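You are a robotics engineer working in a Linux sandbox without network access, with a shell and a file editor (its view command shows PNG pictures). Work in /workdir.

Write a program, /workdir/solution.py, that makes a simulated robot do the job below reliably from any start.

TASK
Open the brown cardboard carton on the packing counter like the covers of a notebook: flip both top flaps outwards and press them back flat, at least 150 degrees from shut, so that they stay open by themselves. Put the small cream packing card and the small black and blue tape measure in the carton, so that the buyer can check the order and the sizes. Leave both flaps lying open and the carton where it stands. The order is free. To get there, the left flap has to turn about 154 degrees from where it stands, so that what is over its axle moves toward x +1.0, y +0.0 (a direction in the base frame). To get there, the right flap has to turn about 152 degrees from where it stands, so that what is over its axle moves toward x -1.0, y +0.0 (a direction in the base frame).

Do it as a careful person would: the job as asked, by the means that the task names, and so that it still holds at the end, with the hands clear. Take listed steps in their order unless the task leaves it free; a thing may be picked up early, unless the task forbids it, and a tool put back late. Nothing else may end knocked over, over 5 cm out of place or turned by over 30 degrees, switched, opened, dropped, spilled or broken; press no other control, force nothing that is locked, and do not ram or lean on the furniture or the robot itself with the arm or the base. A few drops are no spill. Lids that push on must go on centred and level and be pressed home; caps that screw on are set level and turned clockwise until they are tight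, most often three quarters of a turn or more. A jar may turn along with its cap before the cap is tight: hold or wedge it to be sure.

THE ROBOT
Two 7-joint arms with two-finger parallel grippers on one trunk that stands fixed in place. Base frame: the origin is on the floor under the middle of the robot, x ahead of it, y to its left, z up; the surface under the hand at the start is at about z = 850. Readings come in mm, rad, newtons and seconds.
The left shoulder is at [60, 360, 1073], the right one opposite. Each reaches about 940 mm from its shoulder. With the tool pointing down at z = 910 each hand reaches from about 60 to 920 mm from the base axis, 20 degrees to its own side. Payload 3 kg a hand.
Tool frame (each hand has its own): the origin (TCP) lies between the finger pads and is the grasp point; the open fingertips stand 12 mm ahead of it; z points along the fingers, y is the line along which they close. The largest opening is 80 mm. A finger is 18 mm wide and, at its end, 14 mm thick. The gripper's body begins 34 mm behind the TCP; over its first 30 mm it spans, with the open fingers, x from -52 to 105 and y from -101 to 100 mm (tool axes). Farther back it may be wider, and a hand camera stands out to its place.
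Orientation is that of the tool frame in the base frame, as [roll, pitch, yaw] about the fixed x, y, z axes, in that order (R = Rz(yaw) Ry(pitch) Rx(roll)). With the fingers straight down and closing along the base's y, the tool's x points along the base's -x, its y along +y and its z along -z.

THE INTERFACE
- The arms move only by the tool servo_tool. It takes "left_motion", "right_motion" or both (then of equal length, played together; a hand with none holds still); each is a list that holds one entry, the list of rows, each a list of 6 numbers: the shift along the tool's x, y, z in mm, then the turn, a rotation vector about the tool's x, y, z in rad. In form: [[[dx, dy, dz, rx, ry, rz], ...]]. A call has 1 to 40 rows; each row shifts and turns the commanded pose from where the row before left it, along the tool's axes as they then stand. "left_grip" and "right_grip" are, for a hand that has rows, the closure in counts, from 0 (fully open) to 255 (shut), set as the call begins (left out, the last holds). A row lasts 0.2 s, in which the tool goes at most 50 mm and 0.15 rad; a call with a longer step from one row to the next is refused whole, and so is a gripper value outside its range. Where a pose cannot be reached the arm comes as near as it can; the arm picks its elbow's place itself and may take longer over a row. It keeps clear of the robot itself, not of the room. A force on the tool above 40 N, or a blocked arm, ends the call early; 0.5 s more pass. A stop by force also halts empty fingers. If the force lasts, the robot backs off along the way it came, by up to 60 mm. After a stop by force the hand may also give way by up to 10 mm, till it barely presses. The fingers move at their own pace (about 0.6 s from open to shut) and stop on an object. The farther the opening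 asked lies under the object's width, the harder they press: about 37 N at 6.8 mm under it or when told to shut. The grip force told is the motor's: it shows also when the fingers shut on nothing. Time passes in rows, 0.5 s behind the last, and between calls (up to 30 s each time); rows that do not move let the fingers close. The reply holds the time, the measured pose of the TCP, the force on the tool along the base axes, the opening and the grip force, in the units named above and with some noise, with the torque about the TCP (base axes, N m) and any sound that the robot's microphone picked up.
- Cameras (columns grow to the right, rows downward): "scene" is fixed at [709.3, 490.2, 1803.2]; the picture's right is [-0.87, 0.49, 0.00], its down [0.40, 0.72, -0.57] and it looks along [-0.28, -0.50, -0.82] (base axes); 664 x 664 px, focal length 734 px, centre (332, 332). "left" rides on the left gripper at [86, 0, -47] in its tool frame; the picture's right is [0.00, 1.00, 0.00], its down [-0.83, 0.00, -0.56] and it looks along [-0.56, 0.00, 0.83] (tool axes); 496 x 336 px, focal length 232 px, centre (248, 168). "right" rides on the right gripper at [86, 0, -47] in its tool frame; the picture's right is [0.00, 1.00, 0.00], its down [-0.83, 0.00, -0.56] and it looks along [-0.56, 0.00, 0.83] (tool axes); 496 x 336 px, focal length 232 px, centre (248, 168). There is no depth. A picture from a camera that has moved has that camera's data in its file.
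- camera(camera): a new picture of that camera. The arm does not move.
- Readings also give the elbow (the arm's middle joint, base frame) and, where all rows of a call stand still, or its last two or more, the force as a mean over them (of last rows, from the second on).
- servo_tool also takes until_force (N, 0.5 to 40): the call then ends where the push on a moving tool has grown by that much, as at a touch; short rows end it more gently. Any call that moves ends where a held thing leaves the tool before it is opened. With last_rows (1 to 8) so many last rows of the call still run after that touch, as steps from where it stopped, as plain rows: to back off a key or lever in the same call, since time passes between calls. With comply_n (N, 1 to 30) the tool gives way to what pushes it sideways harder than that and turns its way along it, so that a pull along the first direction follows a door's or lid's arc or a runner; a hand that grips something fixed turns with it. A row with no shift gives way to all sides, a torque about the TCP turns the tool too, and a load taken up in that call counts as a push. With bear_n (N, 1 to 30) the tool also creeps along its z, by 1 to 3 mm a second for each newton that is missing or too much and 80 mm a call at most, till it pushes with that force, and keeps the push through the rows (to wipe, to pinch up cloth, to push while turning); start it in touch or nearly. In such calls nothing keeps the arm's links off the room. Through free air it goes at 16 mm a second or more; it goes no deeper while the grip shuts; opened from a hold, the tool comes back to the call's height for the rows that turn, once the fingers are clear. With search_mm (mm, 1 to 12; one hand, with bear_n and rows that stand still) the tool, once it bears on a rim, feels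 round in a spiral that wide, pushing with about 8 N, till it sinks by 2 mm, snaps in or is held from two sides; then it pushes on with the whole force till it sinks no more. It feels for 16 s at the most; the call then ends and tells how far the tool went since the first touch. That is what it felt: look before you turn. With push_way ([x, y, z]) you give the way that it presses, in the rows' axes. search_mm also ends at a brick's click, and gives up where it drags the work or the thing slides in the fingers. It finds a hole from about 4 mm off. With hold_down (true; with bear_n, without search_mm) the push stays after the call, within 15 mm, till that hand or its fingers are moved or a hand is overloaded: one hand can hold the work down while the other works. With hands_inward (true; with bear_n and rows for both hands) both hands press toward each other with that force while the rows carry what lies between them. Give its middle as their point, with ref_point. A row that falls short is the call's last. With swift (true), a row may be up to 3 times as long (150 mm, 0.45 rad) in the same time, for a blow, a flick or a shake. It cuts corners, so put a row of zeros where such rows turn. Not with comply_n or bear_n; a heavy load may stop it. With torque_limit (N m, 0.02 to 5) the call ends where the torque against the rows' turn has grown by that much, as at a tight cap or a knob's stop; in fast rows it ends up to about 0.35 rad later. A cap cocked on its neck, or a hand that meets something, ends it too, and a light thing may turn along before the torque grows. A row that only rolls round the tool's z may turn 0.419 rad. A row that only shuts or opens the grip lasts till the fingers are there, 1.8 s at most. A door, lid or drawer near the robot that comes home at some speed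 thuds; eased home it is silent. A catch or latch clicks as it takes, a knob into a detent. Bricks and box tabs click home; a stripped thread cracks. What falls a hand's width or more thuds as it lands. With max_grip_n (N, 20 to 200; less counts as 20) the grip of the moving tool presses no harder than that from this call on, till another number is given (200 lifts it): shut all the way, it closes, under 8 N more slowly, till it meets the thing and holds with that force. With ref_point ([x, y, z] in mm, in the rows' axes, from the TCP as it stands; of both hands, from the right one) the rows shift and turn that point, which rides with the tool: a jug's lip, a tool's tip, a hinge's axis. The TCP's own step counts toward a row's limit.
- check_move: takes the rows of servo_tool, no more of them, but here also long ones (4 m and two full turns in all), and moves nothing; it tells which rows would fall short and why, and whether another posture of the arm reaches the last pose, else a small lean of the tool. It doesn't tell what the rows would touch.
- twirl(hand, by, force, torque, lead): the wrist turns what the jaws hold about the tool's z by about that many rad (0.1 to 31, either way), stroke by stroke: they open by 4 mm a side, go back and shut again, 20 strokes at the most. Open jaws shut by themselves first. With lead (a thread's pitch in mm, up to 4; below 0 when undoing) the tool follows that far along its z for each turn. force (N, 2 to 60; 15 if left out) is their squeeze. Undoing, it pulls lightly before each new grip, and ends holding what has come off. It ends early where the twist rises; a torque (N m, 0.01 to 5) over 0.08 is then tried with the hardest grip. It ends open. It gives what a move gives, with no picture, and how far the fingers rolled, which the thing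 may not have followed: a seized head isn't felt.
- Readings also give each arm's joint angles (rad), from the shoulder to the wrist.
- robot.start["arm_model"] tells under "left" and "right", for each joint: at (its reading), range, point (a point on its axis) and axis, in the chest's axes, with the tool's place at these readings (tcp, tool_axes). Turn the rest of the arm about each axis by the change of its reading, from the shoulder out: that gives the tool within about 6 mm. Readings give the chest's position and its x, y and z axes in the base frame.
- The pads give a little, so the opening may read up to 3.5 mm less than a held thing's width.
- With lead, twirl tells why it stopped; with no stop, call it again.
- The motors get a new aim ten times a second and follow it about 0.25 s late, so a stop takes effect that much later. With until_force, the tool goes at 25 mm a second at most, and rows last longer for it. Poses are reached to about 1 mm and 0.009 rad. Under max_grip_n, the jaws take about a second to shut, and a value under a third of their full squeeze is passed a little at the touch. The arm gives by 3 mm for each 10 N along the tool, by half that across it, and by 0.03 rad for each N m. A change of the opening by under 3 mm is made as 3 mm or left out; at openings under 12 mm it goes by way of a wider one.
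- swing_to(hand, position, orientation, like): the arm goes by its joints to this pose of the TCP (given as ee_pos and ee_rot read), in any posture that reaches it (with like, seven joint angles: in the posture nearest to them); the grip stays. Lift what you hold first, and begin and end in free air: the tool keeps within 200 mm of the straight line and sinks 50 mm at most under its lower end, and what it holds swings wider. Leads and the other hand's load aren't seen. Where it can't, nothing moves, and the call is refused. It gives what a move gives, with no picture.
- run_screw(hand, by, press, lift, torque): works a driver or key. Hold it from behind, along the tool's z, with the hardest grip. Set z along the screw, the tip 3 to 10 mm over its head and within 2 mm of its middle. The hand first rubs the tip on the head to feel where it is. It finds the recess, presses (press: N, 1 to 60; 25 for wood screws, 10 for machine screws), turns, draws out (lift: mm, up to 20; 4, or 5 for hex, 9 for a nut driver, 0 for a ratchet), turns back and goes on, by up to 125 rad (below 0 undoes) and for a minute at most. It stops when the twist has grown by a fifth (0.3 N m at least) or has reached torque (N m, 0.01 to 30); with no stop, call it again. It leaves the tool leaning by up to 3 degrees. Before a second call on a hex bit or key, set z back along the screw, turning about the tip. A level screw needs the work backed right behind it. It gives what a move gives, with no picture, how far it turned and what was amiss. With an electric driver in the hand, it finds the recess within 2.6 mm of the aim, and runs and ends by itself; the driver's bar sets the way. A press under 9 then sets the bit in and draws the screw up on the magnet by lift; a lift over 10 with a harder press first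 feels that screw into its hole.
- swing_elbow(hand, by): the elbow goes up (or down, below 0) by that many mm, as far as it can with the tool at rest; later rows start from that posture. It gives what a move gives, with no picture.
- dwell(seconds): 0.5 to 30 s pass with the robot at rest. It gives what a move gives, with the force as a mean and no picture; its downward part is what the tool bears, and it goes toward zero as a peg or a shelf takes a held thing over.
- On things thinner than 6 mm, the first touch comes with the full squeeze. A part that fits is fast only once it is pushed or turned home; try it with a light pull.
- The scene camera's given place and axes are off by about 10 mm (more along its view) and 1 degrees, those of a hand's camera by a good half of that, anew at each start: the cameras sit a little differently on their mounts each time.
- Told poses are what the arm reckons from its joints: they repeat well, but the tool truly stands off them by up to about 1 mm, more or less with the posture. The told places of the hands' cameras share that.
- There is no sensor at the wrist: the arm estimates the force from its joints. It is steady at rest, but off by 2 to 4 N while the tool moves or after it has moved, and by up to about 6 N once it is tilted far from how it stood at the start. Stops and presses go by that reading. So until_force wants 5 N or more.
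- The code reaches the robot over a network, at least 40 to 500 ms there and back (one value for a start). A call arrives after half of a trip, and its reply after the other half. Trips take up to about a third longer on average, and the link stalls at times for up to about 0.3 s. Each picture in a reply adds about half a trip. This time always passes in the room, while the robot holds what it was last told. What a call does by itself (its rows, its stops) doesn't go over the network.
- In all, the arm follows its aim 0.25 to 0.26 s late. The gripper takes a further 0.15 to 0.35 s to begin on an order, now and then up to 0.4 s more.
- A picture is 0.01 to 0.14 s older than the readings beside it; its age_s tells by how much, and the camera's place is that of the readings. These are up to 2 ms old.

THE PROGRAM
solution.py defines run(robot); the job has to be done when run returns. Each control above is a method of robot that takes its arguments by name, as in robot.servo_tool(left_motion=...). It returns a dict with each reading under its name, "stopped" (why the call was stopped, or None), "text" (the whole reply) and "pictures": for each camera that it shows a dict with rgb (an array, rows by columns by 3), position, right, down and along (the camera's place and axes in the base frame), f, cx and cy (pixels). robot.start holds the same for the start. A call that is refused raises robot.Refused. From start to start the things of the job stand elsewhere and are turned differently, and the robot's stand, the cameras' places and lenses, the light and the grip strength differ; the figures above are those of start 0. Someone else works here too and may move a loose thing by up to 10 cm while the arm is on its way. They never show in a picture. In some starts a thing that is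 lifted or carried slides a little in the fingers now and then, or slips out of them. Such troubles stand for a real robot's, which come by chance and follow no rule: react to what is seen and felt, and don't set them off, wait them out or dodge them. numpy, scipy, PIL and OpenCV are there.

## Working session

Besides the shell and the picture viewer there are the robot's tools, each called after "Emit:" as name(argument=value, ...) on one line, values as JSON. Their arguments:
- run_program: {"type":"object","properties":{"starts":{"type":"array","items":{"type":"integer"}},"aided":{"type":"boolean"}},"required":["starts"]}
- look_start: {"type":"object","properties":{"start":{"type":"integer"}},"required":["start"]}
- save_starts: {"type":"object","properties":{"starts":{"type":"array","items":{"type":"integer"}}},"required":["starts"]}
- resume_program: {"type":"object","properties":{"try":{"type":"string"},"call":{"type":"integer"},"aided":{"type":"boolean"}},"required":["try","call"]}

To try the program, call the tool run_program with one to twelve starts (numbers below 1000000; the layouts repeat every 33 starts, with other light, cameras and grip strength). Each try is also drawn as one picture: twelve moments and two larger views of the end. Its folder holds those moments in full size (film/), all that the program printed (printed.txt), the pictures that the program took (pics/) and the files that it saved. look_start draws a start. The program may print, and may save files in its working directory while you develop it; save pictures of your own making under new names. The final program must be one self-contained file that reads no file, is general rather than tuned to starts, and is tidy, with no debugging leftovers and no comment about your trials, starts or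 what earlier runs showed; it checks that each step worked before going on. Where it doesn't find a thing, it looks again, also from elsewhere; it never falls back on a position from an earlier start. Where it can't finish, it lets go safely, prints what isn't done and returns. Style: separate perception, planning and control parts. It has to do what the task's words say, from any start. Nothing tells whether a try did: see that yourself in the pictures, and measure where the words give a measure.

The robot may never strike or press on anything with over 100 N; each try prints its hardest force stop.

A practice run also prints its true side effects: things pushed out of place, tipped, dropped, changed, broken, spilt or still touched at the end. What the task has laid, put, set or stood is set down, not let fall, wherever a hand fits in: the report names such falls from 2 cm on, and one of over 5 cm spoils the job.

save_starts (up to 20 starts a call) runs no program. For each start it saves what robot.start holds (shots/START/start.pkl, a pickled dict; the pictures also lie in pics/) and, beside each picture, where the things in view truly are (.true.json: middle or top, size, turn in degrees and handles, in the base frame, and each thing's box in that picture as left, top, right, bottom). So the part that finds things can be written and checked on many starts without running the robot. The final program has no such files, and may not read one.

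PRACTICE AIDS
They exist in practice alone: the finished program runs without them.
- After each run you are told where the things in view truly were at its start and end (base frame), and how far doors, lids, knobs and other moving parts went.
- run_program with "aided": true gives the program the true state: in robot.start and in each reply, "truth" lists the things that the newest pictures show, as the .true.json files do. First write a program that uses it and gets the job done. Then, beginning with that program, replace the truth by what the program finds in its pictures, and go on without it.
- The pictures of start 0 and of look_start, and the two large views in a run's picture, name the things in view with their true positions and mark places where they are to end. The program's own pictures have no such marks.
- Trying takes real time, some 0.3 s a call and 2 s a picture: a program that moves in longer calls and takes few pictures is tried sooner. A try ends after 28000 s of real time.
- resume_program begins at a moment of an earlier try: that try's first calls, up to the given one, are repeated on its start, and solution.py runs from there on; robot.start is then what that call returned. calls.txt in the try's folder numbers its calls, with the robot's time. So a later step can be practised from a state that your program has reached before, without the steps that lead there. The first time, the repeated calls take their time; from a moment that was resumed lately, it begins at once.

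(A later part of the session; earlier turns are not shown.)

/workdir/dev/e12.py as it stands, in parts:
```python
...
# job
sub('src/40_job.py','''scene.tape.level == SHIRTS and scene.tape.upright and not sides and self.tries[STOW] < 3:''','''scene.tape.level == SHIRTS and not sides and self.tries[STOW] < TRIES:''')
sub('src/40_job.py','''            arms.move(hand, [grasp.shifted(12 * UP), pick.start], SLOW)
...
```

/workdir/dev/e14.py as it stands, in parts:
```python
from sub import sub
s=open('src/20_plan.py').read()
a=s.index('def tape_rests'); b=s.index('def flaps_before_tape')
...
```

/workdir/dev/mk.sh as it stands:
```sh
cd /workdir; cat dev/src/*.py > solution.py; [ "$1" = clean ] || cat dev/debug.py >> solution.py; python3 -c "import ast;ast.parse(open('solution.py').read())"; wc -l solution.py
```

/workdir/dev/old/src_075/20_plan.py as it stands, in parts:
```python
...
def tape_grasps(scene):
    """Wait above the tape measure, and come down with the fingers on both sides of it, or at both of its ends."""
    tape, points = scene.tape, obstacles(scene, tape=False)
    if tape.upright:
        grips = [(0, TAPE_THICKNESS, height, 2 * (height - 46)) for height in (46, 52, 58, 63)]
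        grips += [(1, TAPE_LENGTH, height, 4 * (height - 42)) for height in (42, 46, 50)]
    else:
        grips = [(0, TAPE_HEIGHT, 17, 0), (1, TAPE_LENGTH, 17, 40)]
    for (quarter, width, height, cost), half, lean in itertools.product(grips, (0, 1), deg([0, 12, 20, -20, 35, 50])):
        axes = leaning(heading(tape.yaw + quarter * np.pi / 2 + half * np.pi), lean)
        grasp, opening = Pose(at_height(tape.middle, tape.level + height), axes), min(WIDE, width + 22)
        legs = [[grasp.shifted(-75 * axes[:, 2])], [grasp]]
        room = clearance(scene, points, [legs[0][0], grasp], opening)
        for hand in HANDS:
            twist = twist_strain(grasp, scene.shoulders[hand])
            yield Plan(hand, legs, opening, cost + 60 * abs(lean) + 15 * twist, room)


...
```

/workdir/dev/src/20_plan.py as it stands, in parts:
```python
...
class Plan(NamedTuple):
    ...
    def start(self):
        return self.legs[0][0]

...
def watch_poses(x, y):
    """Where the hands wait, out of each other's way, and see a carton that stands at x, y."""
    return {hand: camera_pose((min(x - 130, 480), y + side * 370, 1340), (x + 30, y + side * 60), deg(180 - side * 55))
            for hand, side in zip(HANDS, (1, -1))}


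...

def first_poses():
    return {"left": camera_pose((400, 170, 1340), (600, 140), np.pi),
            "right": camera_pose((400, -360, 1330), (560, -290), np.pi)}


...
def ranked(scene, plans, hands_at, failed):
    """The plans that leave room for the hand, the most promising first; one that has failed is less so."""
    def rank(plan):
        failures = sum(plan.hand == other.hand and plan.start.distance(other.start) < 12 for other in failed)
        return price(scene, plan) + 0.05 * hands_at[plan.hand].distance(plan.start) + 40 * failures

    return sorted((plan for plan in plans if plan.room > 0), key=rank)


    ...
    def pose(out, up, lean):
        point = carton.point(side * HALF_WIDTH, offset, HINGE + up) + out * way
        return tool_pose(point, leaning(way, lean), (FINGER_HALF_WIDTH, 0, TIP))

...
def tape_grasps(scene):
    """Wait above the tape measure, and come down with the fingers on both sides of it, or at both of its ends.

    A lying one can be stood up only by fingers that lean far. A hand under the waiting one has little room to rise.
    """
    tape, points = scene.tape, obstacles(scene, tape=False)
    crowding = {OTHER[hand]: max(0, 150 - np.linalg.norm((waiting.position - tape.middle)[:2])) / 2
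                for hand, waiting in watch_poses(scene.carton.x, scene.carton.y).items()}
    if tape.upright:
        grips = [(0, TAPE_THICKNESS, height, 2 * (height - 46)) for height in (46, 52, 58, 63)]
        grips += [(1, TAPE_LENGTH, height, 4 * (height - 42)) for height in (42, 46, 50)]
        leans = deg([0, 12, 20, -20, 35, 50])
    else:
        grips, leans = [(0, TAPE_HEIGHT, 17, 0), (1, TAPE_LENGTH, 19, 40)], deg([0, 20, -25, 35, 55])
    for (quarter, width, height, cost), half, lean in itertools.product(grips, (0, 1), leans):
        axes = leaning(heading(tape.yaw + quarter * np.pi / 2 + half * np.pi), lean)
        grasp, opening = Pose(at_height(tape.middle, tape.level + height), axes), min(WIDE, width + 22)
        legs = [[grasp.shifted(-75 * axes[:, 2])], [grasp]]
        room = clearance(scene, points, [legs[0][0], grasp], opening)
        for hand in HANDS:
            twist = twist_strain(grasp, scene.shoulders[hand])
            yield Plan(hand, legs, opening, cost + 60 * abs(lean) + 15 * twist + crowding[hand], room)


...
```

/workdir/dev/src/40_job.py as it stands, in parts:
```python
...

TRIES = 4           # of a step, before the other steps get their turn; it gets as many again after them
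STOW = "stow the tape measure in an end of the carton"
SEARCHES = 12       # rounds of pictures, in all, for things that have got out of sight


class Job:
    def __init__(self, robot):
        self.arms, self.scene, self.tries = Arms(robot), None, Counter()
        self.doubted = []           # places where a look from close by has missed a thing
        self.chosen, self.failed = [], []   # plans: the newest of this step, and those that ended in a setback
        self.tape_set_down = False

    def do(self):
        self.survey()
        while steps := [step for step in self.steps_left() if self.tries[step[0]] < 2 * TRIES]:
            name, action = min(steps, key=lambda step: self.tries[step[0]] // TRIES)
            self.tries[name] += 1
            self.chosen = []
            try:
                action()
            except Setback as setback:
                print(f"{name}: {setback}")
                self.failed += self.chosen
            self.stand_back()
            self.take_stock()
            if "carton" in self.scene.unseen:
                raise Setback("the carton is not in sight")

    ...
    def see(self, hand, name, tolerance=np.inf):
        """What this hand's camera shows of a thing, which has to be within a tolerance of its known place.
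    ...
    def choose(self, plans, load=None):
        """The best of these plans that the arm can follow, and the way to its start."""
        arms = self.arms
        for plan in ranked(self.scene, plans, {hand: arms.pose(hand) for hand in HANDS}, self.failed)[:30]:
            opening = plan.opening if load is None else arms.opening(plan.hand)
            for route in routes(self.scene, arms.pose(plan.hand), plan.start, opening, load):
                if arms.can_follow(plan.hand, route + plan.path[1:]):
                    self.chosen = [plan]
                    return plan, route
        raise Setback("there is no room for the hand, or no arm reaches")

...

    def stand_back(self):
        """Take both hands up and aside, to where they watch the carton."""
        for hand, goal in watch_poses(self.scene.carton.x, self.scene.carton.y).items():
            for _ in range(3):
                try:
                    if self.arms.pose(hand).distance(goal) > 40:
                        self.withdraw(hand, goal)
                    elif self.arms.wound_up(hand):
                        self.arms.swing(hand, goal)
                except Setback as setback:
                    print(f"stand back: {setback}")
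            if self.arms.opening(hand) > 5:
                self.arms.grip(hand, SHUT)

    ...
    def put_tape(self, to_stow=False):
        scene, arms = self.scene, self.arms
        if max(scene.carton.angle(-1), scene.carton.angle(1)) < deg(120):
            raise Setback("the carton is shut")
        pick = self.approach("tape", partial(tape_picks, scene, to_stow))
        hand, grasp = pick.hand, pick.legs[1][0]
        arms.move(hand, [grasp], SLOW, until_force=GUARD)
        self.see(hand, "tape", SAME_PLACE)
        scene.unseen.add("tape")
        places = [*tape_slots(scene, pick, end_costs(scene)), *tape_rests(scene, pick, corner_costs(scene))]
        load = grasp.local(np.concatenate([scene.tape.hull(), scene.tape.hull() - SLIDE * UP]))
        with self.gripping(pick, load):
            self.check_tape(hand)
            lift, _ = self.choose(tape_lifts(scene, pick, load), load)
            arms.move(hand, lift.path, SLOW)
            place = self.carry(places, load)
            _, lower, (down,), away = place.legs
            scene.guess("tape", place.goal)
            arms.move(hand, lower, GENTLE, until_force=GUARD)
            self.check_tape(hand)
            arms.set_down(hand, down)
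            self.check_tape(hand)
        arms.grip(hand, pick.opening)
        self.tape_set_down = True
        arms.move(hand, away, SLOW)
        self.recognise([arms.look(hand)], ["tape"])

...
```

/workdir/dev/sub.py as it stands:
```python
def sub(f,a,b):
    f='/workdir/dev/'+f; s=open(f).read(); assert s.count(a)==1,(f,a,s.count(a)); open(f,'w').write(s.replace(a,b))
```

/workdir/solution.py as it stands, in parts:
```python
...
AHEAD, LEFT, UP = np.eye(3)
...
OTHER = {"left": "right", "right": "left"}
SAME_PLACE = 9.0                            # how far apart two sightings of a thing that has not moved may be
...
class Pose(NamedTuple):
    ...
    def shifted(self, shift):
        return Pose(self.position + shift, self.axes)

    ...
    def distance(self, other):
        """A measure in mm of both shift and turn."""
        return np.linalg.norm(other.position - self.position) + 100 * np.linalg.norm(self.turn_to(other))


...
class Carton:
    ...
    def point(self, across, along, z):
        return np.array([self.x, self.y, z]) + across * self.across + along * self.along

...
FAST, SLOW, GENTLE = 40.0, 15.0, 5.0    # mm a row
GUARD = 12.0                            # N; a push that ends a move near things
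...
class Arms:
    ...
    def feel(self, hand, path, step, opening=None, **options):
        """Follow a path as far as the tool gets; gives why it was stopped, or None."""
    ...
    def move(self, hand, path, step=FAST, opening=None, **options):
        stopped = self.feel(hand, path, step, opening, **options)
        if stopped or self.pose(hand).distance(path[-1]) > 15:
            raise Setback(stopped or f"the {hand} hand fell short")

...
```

```bash
cd /workdir; f(){ sed -n '/^put_tape/,$p' runs/$1/log.txt | awk '/^put_card/{s=1} /^put_tape|^take_stock/{s=0} !s' | grep -v -E "find_card|find_bottle|find_carton|take_stock" | sed -E 's/ ez [0-9.]+//' | cut -c1-190; }; f 086_start343 | uniq -w 12 -c | head -130
```

```text
      1 put_tape
      1     plan right [429.5 351.6 937. ] z [-0.24, 0.35, -0.91] cost 429 room 12 open 80 2.1s
      1       #78 167.5 r 23 [428.5 352.  936.6] F [0.4, -0.1, 1.2] w 80.0 q [ 0.8  0.9  0.3  1.2  0.2  0.9 -1.3] 
      1     [25] find_tape 1 [413.  376.1 866. ] 223 False err [0.  0.1 0.  0.3] 0.1s
      1     plan right [434.7 353.  937. ] z [-0.29, 0.31, -0.91] cost 430 room 12 open 80 3.3s
      1       #81 170.2 r 2 [434.9 352.4 936.8] F [0.7, -1.3, 1.1] w 80.0 q [ 0.8  1.   0.3  1.   0.2  1.1 -1.4] 
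      1       #82 173.9 r 6 [412.9 376.2 869.2] F [0.3, -0.5, 1.3] w 80.0 q [ 0.9  1.1  0.3  0.9  0.2  1.  -1.4] 
      1     [26] find_tape 1 [412.9 376.  866. ] 229 False err [-0.1 -0.   0.   5.8] 0.1s
      1       #84 176.6 r 3 [413.  376.1 869.4] F [0.4, -0.1, 1.3] w 71.6 q [ 0.9  1.1  0.3  0.9  0.2  1.  -1.4] 
      1     plan right [413.  376.1 881. ] z [-0.29, 0.31, -0.91] cost 0 room 12 open 80 0.5s
      1       #86 178.1 r 6 [424.8 363.8 911.3] F [-0.6, -0.9, 0.6] w 21.6 q [ 0.9  1.   0.3  1.   0.2  1.1 -1.4] stopped in row 4 (right hand): the held thing left the tool; the commanded pose is n
      1   SETBACK it has slipped out of the fingers
      1       #87 180.0 r 7 [430.7 357.4 989.5] F [-0.1, -1.8, 0.6] w 0.0 q [ 0.8  1.   0.3  0.9  0.2  1.2 -1.4] 
      1       #89 185.3 r 22 [ 493.  -279.  1293.5] F [0.2, -1.2, -1.1] w 0.0 q [ 0.3 -0.3 -0.1  1.8  0.1  1.7 -0.8] 
      1     [28] find_tape 2 [411.  378.1 866. ] 213 False err [ -2.    2.1   0.  -10.6] 0.4s
      1 put_tape
      1     plan right [428.4 351.6 937. ] z [-0.23, 0.35, -0.91] cost 429 room 12 open 80 3.1s
      1       #93 193.4 r 23 [427.  350.2 934.9] F [0.7, -0.4, 1.6] w 79.8 q [ 0.8  0.9  0.3  1.2  0.2  0.9 -1.2] 
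      1     [31] find_tape 1 [412.4 376.4 866. ] 224 False err [-0.6  0.4  0.   0.1] 0.1s
      1     plan right [434.4 353.6 937. ] z [-0.29, 0.3, -0.91] cost 430 room 12 open 80 2.7s
      1       #96 195.9 r 2 [434.6 353.2 935.8] F [-0.6, -1.0, 1.5] w 79.8 q [ 0.8  1.   0.4  1.   0.1  1.1 -1.4] 
      1     [32] find_tape 1 [412.4 376.8 866. ] 223 False err [-0.6  0.8  0.  -1.1] 0.1s
      1     plan right [434.  353.5 937. ] z [-0.29, 0.31, -0.91] cost 430 room 12 open 80 3.1s
      1       #99 198.3 r 1 [434.4 353.9 936.9] F [0.0, -0.8, 0.2] w 79.8 q [ 0.8  1.   0.4  1.   0.1  1.1 -1.4] 
      1       #100 201.9 r 5 [412.1 376.6 869.4] F [0.9, 0.0, 1.1] w 79.8 q [ 0.9  1.1  0.3  0.9  0.1  1.  -1.4] 
      1     [33] find_tape 1 [412.1 376.4 866. ] 227 False err [-0.9  0.4  0.   3. ] 0.1s
      1       #102 204.3 r 3 [412.6 376.9 869.6] F [0.1, 0.2, 1.2] w 71.7 q [ 0.9  1.1  0.4  0.9  0.1  1.  -1.4] 
      1     plan right [412.4 376.8 881. ] z [-0.29, 0.31, -0.91] cost 0 room 12 open 80 0.4s
      1       #104 206.2 r 6 [433.8 353.9 936.2] F [0.0, -0.3, -2.5] w 71.7 q [ 0.8  1.   0.4  1.   0.1  1.1 -1.4] 
     44       check row 1: the arm would meet the other arm; short by 64.0 mm and 0.0 rad; another posture of 
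      1       #149 213.1 r 2 [411.9 376.6 939.8] F [0.6, -0.7, -1.4] w 71.7 q [ 0.9  1.   0.4  0.9  0.1  1.1 -1.3] 
      1       #150 214.2 r 3 [411.8 376.9 904.4] F [-0.3, 0.3, -0.8] w 71.7 q [ 0.9  1.1  0.4  0.9  0.1  1.  -1.3] 
      1       #151 219.0 r 21 [412.2 377.9 869.5] F [0.4, -0.3, -1.1] w 71.7 q [ 0.9  1.1  0.4  0.9  0.1  1.  -1.4] stopped in row 21 (right hand): the force on the tool changed by as much as was as
      1       #152 221.3 r 3 [412.1 377.  870.6] F [0.0, -0.9, 0.4] w 80.0 q [ 0.9  1.1  0.4  0.9  0.1  1.  -1.4] 
      1   SETBACK there is no room for the hand, or no arm reaches
      1       #153 223.3 r 7 [417.8 370.4 948.8] F [1.9, 0.1, -0.1] w 80.0 q [ 0.8  1.   0.4  0.9  0.1  1.1 -1.3] 
      1       #155 228.3 r 22 [ 491.3 -280.  1290. ] F [0.7, -1.1, 0.0] w 80.0 q [ 0.1 -0.3 -0.   1.8  0.1  1.7 -0.8] 
      1       #156 230.5 r 3 [ 491.3 -280.  1290.1] F [0.7, -1.1, 0.1] w 0.0 q [ 0.1 -0.3 -0.   1.8  0.1  1.7 -0.8] 
      1     [35] find_tape 2 [410.9 379.5 866. ] 213 False err [ -2.1   1.5   0.  -10.7] 0.3s
      1 put_tape
      1     plan right [428.3 353.  937. ] z [-0.23, 0.35, -0.91] cost 429 room 12 open 80 1.9s
      1       #160 237.9 r 23 [429.9 354.3 938.6] F [0.1, 0.1, 1.6] w 80.0 q [ 0.8  0.9  0.4  1.1  0.1  0.9 -1.2] 
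      1     [38] find_tape 1 [412. 378. 866.] 224 False err [-1.   0.   0.  -0.1] 0.1s
      1     plan right [434.  355.2 937. ] z [-0.29, 0.3, -0.91] cost 430 room 12 open 80 2.8s
      1       #163 240.7 r 2 [433.4 354.8 936.7] F [0.0, -0.5, 1.1] w 80.0 q [ 0.8  1.   0.4  1.   0.1  1.1 -1.4] 
      1       #164 244.2 r 5 [411.6 377.6 869.6] F [0.7, -0.1, 1.0] w 80.0 q [ 0.8  1.2  0.4  0.9  0.1  1.  -1.4] 
      1     [39] find_tape 1 [412.2 377.7 866. ] 231 False err [-0.8 -0.3  0.   6.7] 0.1s
      1       #166 247.2 r 3 [411.7 377.9 869.4] F [-0.1, -0.4, 1.0] w 71.6 q [ 0.8  1.2  0.4  0.9  0.1  1.  -1.4] 
      1     plan right [412. 378. 881.] z [-0.29, 0.3, -0.91] cost 0 room 12 open 80 0.3s
      1       #168 249.1 r 6 [434.3 354.9 936.6] F [-0.6, -1.5, 0.6] w 61.6 q [ 0.8  1.   0.4  1.   0.1  1.1 -1.4] stopped in row 6 (right hand): the held thing left the tool; the commanded pose is 
      1   SETBACK it has slipped out of the fingers
      1       #169 251.1 r 7 [ 440.2  348.9 1014.6] F [0.5, -0.3, -0.5] w 0.0 q [ 0.8  1.   0.4  0.9  0.1  1.3 -1.3] 
      1       #171 256.2 r 22 [ 493.2 -278.3 1294.6] F [-0.9, -0.3, -0.2] w 0.0 q [ 0.1 -0.3  0.1  1.8  0.1  1.7 -0.8] 
      1     [41] find_tape 2 [427.4 362.8 866. ] 226 False err [-1.6  1.8  0.   2.1] 0.2s
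      1     [54] find_tape 2 [427.4 362.4 866. ] 224 False err [-1.6  1.4  0.   0.3] 0.2s
      1 put_tape
      1     plan right [449.6 339.7 937. ] z [-0.3, 0.3, -0.91] cost 470 room 12 open 80 1.6s
      1       #229 347.4 r 23 [446.4 339.7 937.7] F [-0.3, -0.4, 0.8] w 79.8 q [ 0.7  1.   0.5  1.   0.   1.1 -1.4] 
      1     [56] find_tape 1 [428.5 361.3 866. ] 224 False err [-0.5  0.3  0.   0.1] 0.0s
      1     plan right [450.6 338.5 937. ] z [-0.29, 0.3, -0.91] cost 470 room 12 open 80 1.3s
      1       #232 348.9 r 1 [450.8 338.5 936.5] F [-1.0, 0.5, 0.8] w 79.8 q [ 0.7  1.   0.5  1.   0.   1.1 -1.4] 
      1       #233 352.5 r 5 [429.4 361.3 869. ] F [-0.2, -0.5, 1.9] w 79.8 q [ 0.8  1.1  0.5  1.   0.   1.  -1.4] 
      1     [57] find_tape 1 [428.2 361.1 866. ] 230 False err [-0.8  0.1  0.   5.7] 0.0s
      1       #235 354.1 r 3 [428.6 361.5 869.5] F [-0.8, 0.3, 1.3] w 71.6 q [ 0.8  1.1  0.5  0.9  0.   1.  -1.4] 
      1     plan right [428.5 361.3 881. ] z [-0.29, 0.3, -0.91] cost 0 room 12 open 80 0.3s
      1       #237 355.9 r 6 [451.7 338.1 937.1] F [0.0, 0.3, -2.4] w 71.6 q [ 0.7  1.   0.5  1.   0.   1.1 -1.4] 
     44       check row 1: the arm would meet the other arm; short by 30.0 mm and 0.0 rad; another posture of 
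      1       #282 361.5 r 2 [428.9 361.3 939.1] F [0.7, -2.2, -1.9] w 71.6 q [ 0.8  1.   0.5  0.9  0.   1.1 -1.3] 
      1       #283 362.7 r 3 [428.5 361.9 903. ] F [1.1, -0.6, -1.5] w 71.6 q [ 0.8  1.1  0.5  1.   0.   1.  -1.4] 
      1       #284 367.4 r 21 [430.5 360.  869.6] F [0.8, -0.4, -1.2] w 71.6 q [ 0.8  1.1  0.5  0.9  0.   1.  -1.4] stopped in row 21 (right hand): the force on the tool changed by as much as was as
      1       #285 368.9 r 3 [430.6 360.  869.6] F [0.8, -0.3, 0.9] w 80.0 q [ 0.8  1.1  0.5  0.9  0.   1.  -1.4] 
      1   SETBACK there is no room for the hand, or no arm reaches
      1       #286 370.9 r 7 [436.5 353.8 947.8] F [-0.4, -0.3, 0.8] w 80.0 q [ 0.7  1.   0.5  1.   0.   1.1 -1.3] 
      1       #288 376.0 r 22 [ 492.7 -279.  1294.4] F [0.5, -0.9, 0.9] w 80.0 q [ 0.  -0.3  0.1  1.8  0.1  1.7 -0.8] 
      1       #289 377.9 r 3 [ 492.5 -278.2 1294.3] F [0.8, -0.6, 1.2] w 0.0 q [ 0.  -0.3  0.1  1.8  0.1  1.7 -0.8] 
      1     [59] find_tape 2 [429.5 361.7 866. ] 226 False err [-1.5  1.7  0.   1.5] 0.2s
      1 put_tape
      1     plan right [452.1 339.5 937. ] z [-0.3, 0.3, -0.91] cost 471 room 12 open 80 1.8s
      1       #293 384.9 r 23 [452.7 338.5 934.6] F [0.4, -1.6, 1.3] w 80.0 q [ 0.7  1.   0.5  1.   0.   1.1 -1.4] 
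      1     [61] find_tape 1 [430.6 360.5 866. ] 223 False err [-0.4  0.5  0.  -0.6] 0.1s
      1     plan right [452.3 337.4 937. ] z [-0.29, 0.31, -0.91] cost 471 room 12 open 80 1.4s
      1       #296 386.5 r 1 [452.4 337.2 936.5] F [0.4, -0.7, 0.7] w 80.0 q [ 0.7  1.   0.5  1.   0.   1.1 -1.4] 
      1       #297 390.1 r 5 [431.4 360.3 870. ] F [0.1, -1.7, 1.3] w 80.0 q [ 0.8  1.1  0.5  1.   0.   1.  -1.4] 
      1     [62] find_tape 1 [430.3 359.9 866. ] 227 False err [-0.7 -0.1  0.   3.4] 0.1s
      1       #299 391.9 r 3 [431.1 360.7 869.6] F [0.2, -1.0, 0.8] w 71.7 q [ 0.8  1.1  0.5  1.   0.   1.  -1.4] 
      1     plan right [430.6 360.5 881. ] z [-0.29, 0.31, -0.91] cost 0 room 12 open 80 0.3s
      1       #301 393.8 r 6 [451.9 337.3 936.1] F [0.4, 0.2, -2.4] w 71.7 q [ 0.7  1.   0.5  1.   0.   1.1 -1.4] 
     44       check row 1: the arm would meet the other arm; short by 27.0 mm and 0.0 rad; another posture of 
      1       #346 399.6 r 2 [432.  360.6 941. ] F [0.6, -1.3, -2.6] w 71.7 q [ 0.8  1.   0.5  0.9  0.   1.1 -1.3] 
      1       #347 401.2 r 3 [430.9 360.6 904.5] F [0.8, -0.5, 0.2] w 11.4 q [ 0.8  1.1  0.5  1.   0.   1.  -1.4] stopped in row 3 (right hand): the held thing left the tool; the commanded pose is n
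      1   SETBACK it has slipped out of the fingers
      1       #348 403.2 r 7 [436.9 354.3 983.3] F [0.7, -1.5, -0.7] w 0.0 q [ 0.7  1.   0.5  0.9  0.   1.2 -1.3] 
      1       #350 408.3 r 22 [ 494.  -278.5 1294.6] F [-0.1, -0.6, -1.3] w 0.0 q [-0.  -0.3  0.1  1.8  0.1  1.7 -0.8] 
      1     [64] find_tape 2 [430.9 362.5 866. ] 224 False err [-1.1  1.5  0.   0.8] 0.2s
      1 put_tape
      1     plan right [452.8 339.6 937. ] z [-0.29, 0.3, -0.91] cost 471 room 12 open 80 2.0s
      1       #354 415.4 r 23 [456.  340.4 937. ] F [-0.3, -1.0, 0.9] w 79.8 q [ 0.7  1.   0.5  1.   0.   1.1 -1.4] 
      1     [66] find_tape 1 [431.8 361.3 866. ] 223 False err [-0.2  0.3  0.  -0.3] 0.0s
      1     plan right [453.3 338.1 937. ] z [-0.29, 0.31, -0.91] cost 471 room 12 open 80 1.3s
      1       #357 417.0 r 1 [452.6 337.7 936.6] F [0.6, -1.2, 0.6] w 79.8 q [ 0.7  1.   0.5  1.   0.   1.1 -1.4] 
      1       #358 420.6 r 5 [432.4 361.4 869.3] F [1.1, -1.5, 1.1] w 79.8 q [ 0.8  1.1  0.5  0.9 -0.   1.  -1.4] 
      1     [67] find_tape 1 [431.7 360.7 866. ] 228 False err [-0.3 -0.3  0.   5. ] 0.0s
      1       #360 422.4 r 3 [432.3 361.4 868.9] F [1.1, -1.5, 1.3] w 71.6 q [ 0.8  1.1  0.5  0.9 -0.   1.  -1.4] 
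      1     plan right [431.8 361.3 881. ] z [-0.29, 0.31, -0.91] cost 0 room 12 open 80 0.2s
      1       #362 424.1 r 6 [447.4 344.8 921.9] F [0.9, -1.2, 0.7] w 18.0 q [ 0.7  1.   0.5  1.   0.   1.1 -1.3] stopped in row 5 (right hand): the held thing left the tool; the commanded pose is n
      1   SETBACK it has slipped out of the fingers
      1       #363 426.1 r 7 [ 453.   338.4 1000.6] F [0.7, 0.6, 0.1] w 0.0 q [ 0.7  0.9  0.5  1.   0.   1.2 -1.3] 
      1       #365 431.1 r 22 [ 492.9 -278.3 1294.9] F [1.3, -1.2, 0.1] w 0.0 q [-0.  -0.3  0.1  1.8  0.1  1.7 -0.8] 
      1     [69] find_tape 2 [433.9 357.8 866. ] 220 False err [-1.1  1.8  0.  -1.5] 0.3s
      1 put_tape
      1     plan right [454.  333.3 937. ] z [-0.27, 0.33, -0.91] cost 472 room 12 open 80 1.9s
      1       #369 438.5 r 23 [452.4 333.1 937.3] F [0.9, -1.4, 0.6] w 79.8 q [ 0.7  1.   0.5  1.1  0.   1.  -1.3] 
      1     [71] find_tape 1 [435.2 356.8 866. ] 220 False err [ 0.2  0.8  0.  -1.4] 0.1s
      1     plan right [455.4 332.4 937. ] z [-0.27, 0.33, -0.91] cost 473 room 12 open 80 2.4s
      1       #372 440.7 r 1 [455.3 332.4 936.1] F [-0.6, -1.2, 1.3] w 79.8 q [ 0.7  1.   0.5  1.1  0.   1.  -1.3] 
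      1       #373 444.2 r 5 [435.7 356.6 869.4] F [1.2, -0.4, 1.9] w 79.8 q [ 0.8  1.1  0.5  1.  -0.   1.  -1.3] 
      1     [72] find_tape 1 [434.5 357.  866. ] 226 False err [-0.5  1.   0.   4.8] 0.1s
      1       #375 446.1 r 3 [436.  356.6 869.5] F [1.3, -0.3, 2.0] w 71.6 q [ 0.7  1.1  0.5  1.  -0.   1.  -1.3] 
      1     plan right [435.2 356.8 881. ] z [-0.27, 0.33, -0.91] cost 0 room 12 open 80 0.2s
      1       #377 448.1 r 6 [455.8 332.4 936.4] F [0.8, 0.4, 0.2] w 61.6 q [ 0.7  1.   0.5  1.1  0.   1.  -1.3] stopped in row 6 (right hand): the held thing left the tool; the commanded pose is no
      1   SETBACK it has slipped out of the fingers
      1       #378 450.1 r 7 [ 461.   325.5 1014.9] F [1.0, -0.5, 0.5] w 0.0 q [ 0.7  0.9  0.5  1.   0.   1.2 -1.3] 
      1       #380 455.2 r 22 [ 492.5 -278.6 1293.6] F [0.2, 0.5, 0.2] w 0.0 q [-0.  -0.3  0.1  1.8  0.1  1.7 -0.8] 
      1     [74] find_tape 2 [446.8 343.2 866. ] 228 False err [-0.2  1.2  0.   1.3] 0.3s
      1 END {'all': 382, 'servo_tool': 134, 'camera': 67, 'check_move': 183, 'swing_to': 1} 1016s
```

```bash
cd /workdir; cat > dev/tl.sh <<'E'
sed -n '/^put_tape/,$p' /workdir/runs/$1/log.txt | awk '/^put_card|^open_flap|^take_stock/{s=1} /^put_tape/{s=0} !s || /find_tape/' | grep -v -E "find_card|find_bottle|find_carton|take_stock" | sed -E 's/ q \[.*\] ez [0-9.]+//; s/stopped in row/STOP/; s/\((left|right) hand\): //; s/  +/ /g' | cut -c1-125 | uniq -w 7 -c | sed -E 's/^ +1 //'
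E
sh dev/tl.sh 086_start330; grep -B4 -A8 "carton is not" runs/086_start330/log.txt | cut -c1-170
```

```text
put_tape
 plan left [413.8 431.8 942. ] z [-0.0, -0.0, -1.0] cost 481 room 35 open 80 4.3s
 #67 148.2 l 18 [413.9 432.5 942.5] F [2.2, -1.3, 2.9] w 79.9 
 [23] find_tape 1 [412.4 431.7 866. ] 220 False err [-0.6 0.7 0. 3.6] 0.1s
 plan left [412.4 431.7 942. ] z [-0.0, -0.0, -1.0] cost 483 room 36 open 80 3.9s
 #70 151.4 l 1 [412.7 431.8 941.6] F [0.5, -2.4, 1.3] w 79.9 
 #71 155.1 l 5 [411.9 431.6 866.9] F [-0.5, -1.5, 1.6] w 79.9 
 [24] find_tape 1 [413.6 430.5 866. ] 219 False err [ 0.6 -0.5 0. 3.3] 0.1s
 #73 157.9 l 3 [411.9 431.6 867. ] F [0.8, -0.5, 2.6] w 67.7 
 plan left [412.4 431.7 879. ] z [-0.0, -0.0, -1.0] cost 11 room 36 open 80 1.1s
 #75 160.2 l 6 [413. 432.4 942.5] F [0.1, -0.5, -2.4] w 67.7 
 plan left [ 463.3 186.7 1016. ] z [0.0, 0.0, -1.0] cost 464 room 37 open 80 0.4s
 #77 164.4 l 17 [ 463.1 186.9 1015.6] F [1.5, -0.8, -0.7] w 67.7 
 #78 166.5 l 7 [462.7 186.7 981.4] F [-0.6, 0.2, -0.3] w 67.7 
 #79 171.4 l 21 [463.1 186.7 946.4] F [-0.2, -0.7, -0.1] w 67.7 STOP 21 the force on the tool changed by as much as was asked
 #80 173.0 l 3 [462.9 186.6 945.3] F [-0.2, -0.6, 0.8] w 79.6 
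 #81 174.7 l 5 [ 463.5 186.7 1016.6] F [1.7, -0.5, -0.2] w 79.6 
 [25] find_tape 1 [462.2 187.4 945. ] 179 False err [-0.8 0.4 0. 2. ] 0.0s
 #84 178.7 l 14 [ 434.2 396.7 1294.3] F [1.6, -1.5, 1.9] w 79.6 
 #85 180.9 l 3 [ 434.3 396.5 1294.4] F [1.5, -2.4, 1.4] w 0.0 
 [27] find_tape 2 [462.7 187.4 945. ] 180 False err [-0.3 0.4 0. 2.5] 0.0s
put_tape
 plan right [ 462.4 155.7 1016. ] z [0.0, 0.42, -0.91] cost 360 room 7 open 80 3.1s
 #89 187.2 r 14 [ 462.8 156.5 1016.4] F [0.3, 0.3, -2.1] w 79.9 
 [30] find_tape 1 [463. 186.6 945. ] 179 False err [-0. -0.4 0. 1.9] 0.0s
 plan right [ 462.3 154.9 1016. ] z [0.01, 0.42, -0.91] cost 360 room 7 open 80 2.9s
 #92 189.8 r 1 [ 462.3 154.4 1015.9] F [0.6, 0.9, -2.1] w 79.9 
 #93 193.4 r 6 [463. 186.9 948. ] F [-1.0, 0.9, -0.3] w 79.9 
 [31] find_tape 1 [464. 186.4 945. ] 174 False err [ 1. -0.6 0. -3.1] 0.0s
 #95 195.9 r 3 [463.2 186.8 948.2] F [-0.8, 1.2, -0.6] w 71.7 
 plan right [463. 186.6 960. ] z [0.01, 0.42, -0.91] cost 0 room 7 open 80 0.2s
 #97 197.9 r 6 [ 462.4 155.1 1015.4] F [-0.4, 1.1, -4.4] w 71.7 
 plan right [ 572.1 184. 1032.5] z [0.91, -0.0, -0.42] cost 268 room 13 open 80 0.4s
 #99 203.1 r 22 [ 571.2 184.8 1033.1] F [-3.0, -1.4, -4.0] w 71.7 
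 #100 205.3 r 8 [572.4 183.9 998.3] F [-3.1, -0.1, -2.2] w 71.7 
 #101 210.3 r 21 [572.2 183.8 961.6] F [-1.0, -0.3, 0.0] w 71.7 STOP 21 the force on the tool changed by as much as was asked
 #102 212.0 r 3 [572.5 183.8 961. ] F [-1.9, 0.2, -0.2] w 79.9 
 #103 213.6 r 5 [508.3 183.7 991.8] F [-2.6, 0.1, -0.5] w 79.9 
 [32] find_tape 1 [577.4 184.7 962.5] 269 True err [-0.6 -0.3 1.5 -1.6] 0.1s
 #105 216.0 r 7 [ 490.1 183.6 1060.8] F [-3.0, 0.0, -1.5] w 79.9 
 #107 221.2 r 22 [ 434.7 -197.3 1293.1] F [-0.9, 1.3, -1.1] w 79.9 
 #108 223.7 r 0 [ 435.6 -196. 1294.4] F [-0.7, 1.1, 0.1] w 79.9 
 #109 225.9 r 3 [ 435.5 -196.1 1294.5] F [-0.6, 0.9, 0.1] w 0.0 
 [34] find_tape 2 [576. 186.8 962.5] 269 True err [-2. 1.8 1.5 -2.1] 0.1s
put_tape
 plan left [ 591.6 186.5 1044.4] z [-0.21, 0.0, -0.98] cost 93 room 40 open 80 4.0s
 #113 232.7 l 14 [ 591.2 186.6 1044.2] F [-0.1, -1.4, 2.7] w 79.9 
 [37] find_tape 1 [576.4 186.2 962.5] 270 True err [-1.6 1.2 1.5 -0.7] 0.0s
 plan left [ 592. 186.2 1044.4] z [-0.21, -0.0, -0.98] cost 94 room 40 open 80 3.7s
 #116 235.6 l 1 [ 592. 186.5 1044.2] F [-0.8, -1.0, 2.1] w 79.9 
 #117 239.5 l 5 [576.8 186.6 970.9] F [0.1, -2.0, 3.2] w 79.9 
 [38] find_tape 1 [576.1 185.3 962.5] 271 True err [-1.9 0.3 1.5 -0.2] 0.1s
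 #119 242.2 l 3 [576.6 186.3 971.4] F [1.5, -1.0, 0.2] w 69.7 
 plan left [576.4 186.2 983. ] z [-0.21, -0.0, -0.98] cost 0 room 40 open 80 0.8s
 #121 244.2 l 6 [ 591.7 186.6 1043.9] F [-0.4, -0.8, -1.6] w 69.7 
 plan left [ 519.1 258. 1036. ] z [0.0, 0.21, -0.98] cost 34 room 10 open 80 0.5s
 #123 249.3 l 20 [ 519.3 257.7 1036.8] F [0.6, -0.2, -1.1] w 68.7 
 #124 254.3 l 22 [519.8 263. 934.4] F [0.6, -0.4, -0.7] w 68.7 
 #125 259.0 l 21 [519.5 263. 901.2] F [2.7, -1.8, 0.0] w 68.7 STOP 20 the force on the tool changed by as much as was asked; 
 #126 260.6 l 3 [519.7 262.9 901.2] F [1.7, -2.4, 1.2] w 79.9 
 #127 263.1 l 9 [ 518.3 257.7 1035.6] F [2.3, -0.5, 1.6] w 79.9 
 [39] find_tape 1 [519.1 263. 886.5] -0 True err [-0.9 1. -0.5 -1. ] 0.0s
 #130 266.1 l 10 [ 434.9 396.3 1295.2] F [1.0, -1.0, 1.8] w 79.9 
 #131 268.0 l 3 [ 435.1 396.1 1295.1] F [0.9, -1.0, 1.8] w 0.0 
open_flap 1
    plan right [ 497.8  100.2 1066. ] z [0.5, -0.0, -0.87] cost 33 room 39 open 0 4.6s
      #32  78.2 r 22 [ 497.    99.9 1064.7] F [-2.6, 1.1, -1.0] w 0.0 q [ 1.   0.1 -0.1  2.  -0.6  0.7 -1.9] ez 1375.9 
    [9] find_carton 1 None 0.0s
  SETBACK the carton is not where it was
      #35  83.7 r 22 [ 432.7 -196.6 1295. ] F [-0.9, 0.0, -0.9] w 0.0 q [ 0.8 -0.4 -0.3  1.9 -0.   1.7 -0.5] ez 1392.9 
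take_stock
    [10] find_carton 2 [516.  100.   -0.1   0.1 166.6] err [-1.   0.  -0.1] true 2.5 166.3 0.1s
    [11] find_tape 2 [412.5 384.7 883.5] 165 True err [-0.5  0.7  0.5  0.6] 0.7s
    [12] find_card 2 [ 409.4 -320.2  850.5] -0  err [-0.6 -0.2  0.5 -0.4] 0.1s
    [13] find_bottle 2 [797.3 199. ] true ([800.0, 200.0, 956.0], 0) 0.1s
open_flap 1
    plan left [ 497.7  100.  1066. ] z [0.5, -0.0, -0.87] cost 42 room 39 open 0 7.0s
```

```bash
cd /workdir/dev; cat > e15.py <<'E'
from sub import sub
sub('src/20_plan.py','''    """The plans that leave room for the hand, the most promising first; one that has failed is less so."""
    def rank(plan):
        failures = sum(plan.hand == other.hand and plan.start.distance(other.start) < 12 for other in failed)
''','''    """The plans that leave room for the hand, the most promising first; one that a failed try has used is less so."""
    def rank(plan):
        failures = sum(any(plan.hand == other.hand and plan.start.distance(other.start) < 12 for other in used)
                       for used in failed)
''')
sub('src/20_plan.py','''    A lying one can be stood up only by fingers that lean far. A hand under the waiting one has little room to rise.
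''','''    The farthest leans, forward and back, are for standing it up if it lies.
''')
sub('src/20_plan.py','''    crowding = {OTHER[hand]: max(0, 150 - np.linalg.norm((waiting.position - tape.middle)[:2])) / 2
                for hand, waiting in watch_poses(scene.carton.x, scene.carton.y).items()}
''','')
sub('src/20_plan.py',''' + 15 * twist + crowding[hand], room)''',''' + 15 * twist, room)''')
sub('src/20_plan.py','''def first_poses():''','''def way_made(hand, pose, point):
    """The pose of a waiting hand, moved to its own side till the other arm has room to rise at a point."""
    outward = LEFT if hand == "left" else -LEFT
    return pose.shifted(np.clip(300 - (pose.position - point) @ outward, 0, 220) * outward)


def first_poses():''')
sub('src/40_job.py','''TRIES = 4           # of a step, before the other steps get their turn; it gets as many again after them
''','''TRIES, TURNS = 4, 3     # a step gets so many tries before the other steps have their turn, and so many turns
SEARCHES = 12           # rounds of pictures, in all, for things that have got out of sight
''')
sub('src/40_job.py','''SEARCHES = 12       # rounds of pictures, in all, for things that have got out of sight
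''','')
sub('src/40_job.py','< 2 * TRIES]','< TURNS * TRIES]')
sub('src/40_job.py','''# plans: the newest of this step, and those that ended in a setback''','''# the plans of this try, and those of each try that ended in a setback''')
sub('src/40_job.py','self.failed += self.chosen','self.failed.append(self.chosen)')
sub('src/40_job.py','self.chosen = [plan]','self.chosen.append(plan)')
sub('src/40_job.py','''        arms.move(hand, [grasp], SLOW, until_force=GUARD)
        self.see(hand, "tape", SAME_PLACE)
''','''        self.make_way(OTHER[hand], grasp.position)
        arms.move(hand, [grasp], SLOW, until_force=GUARD)
        self.see(hand, "tape", SAME_PLACE)
''')
sub('src/40_job.py','''    def stand_back(self):''','''    def make_way(self, hand, point):
        aside = way_made(hand, self.arms.pose(hand), point)
        if self.arms.pose(hand).distance(aside) > 40:
            self.arms.feel(hand, [aside], FAST)

    def stand_back(self):''')
E
python3 e15.py; sh mk.sh; cat topple.py >> ../solution.py
```

```text
2164 solution.py
```

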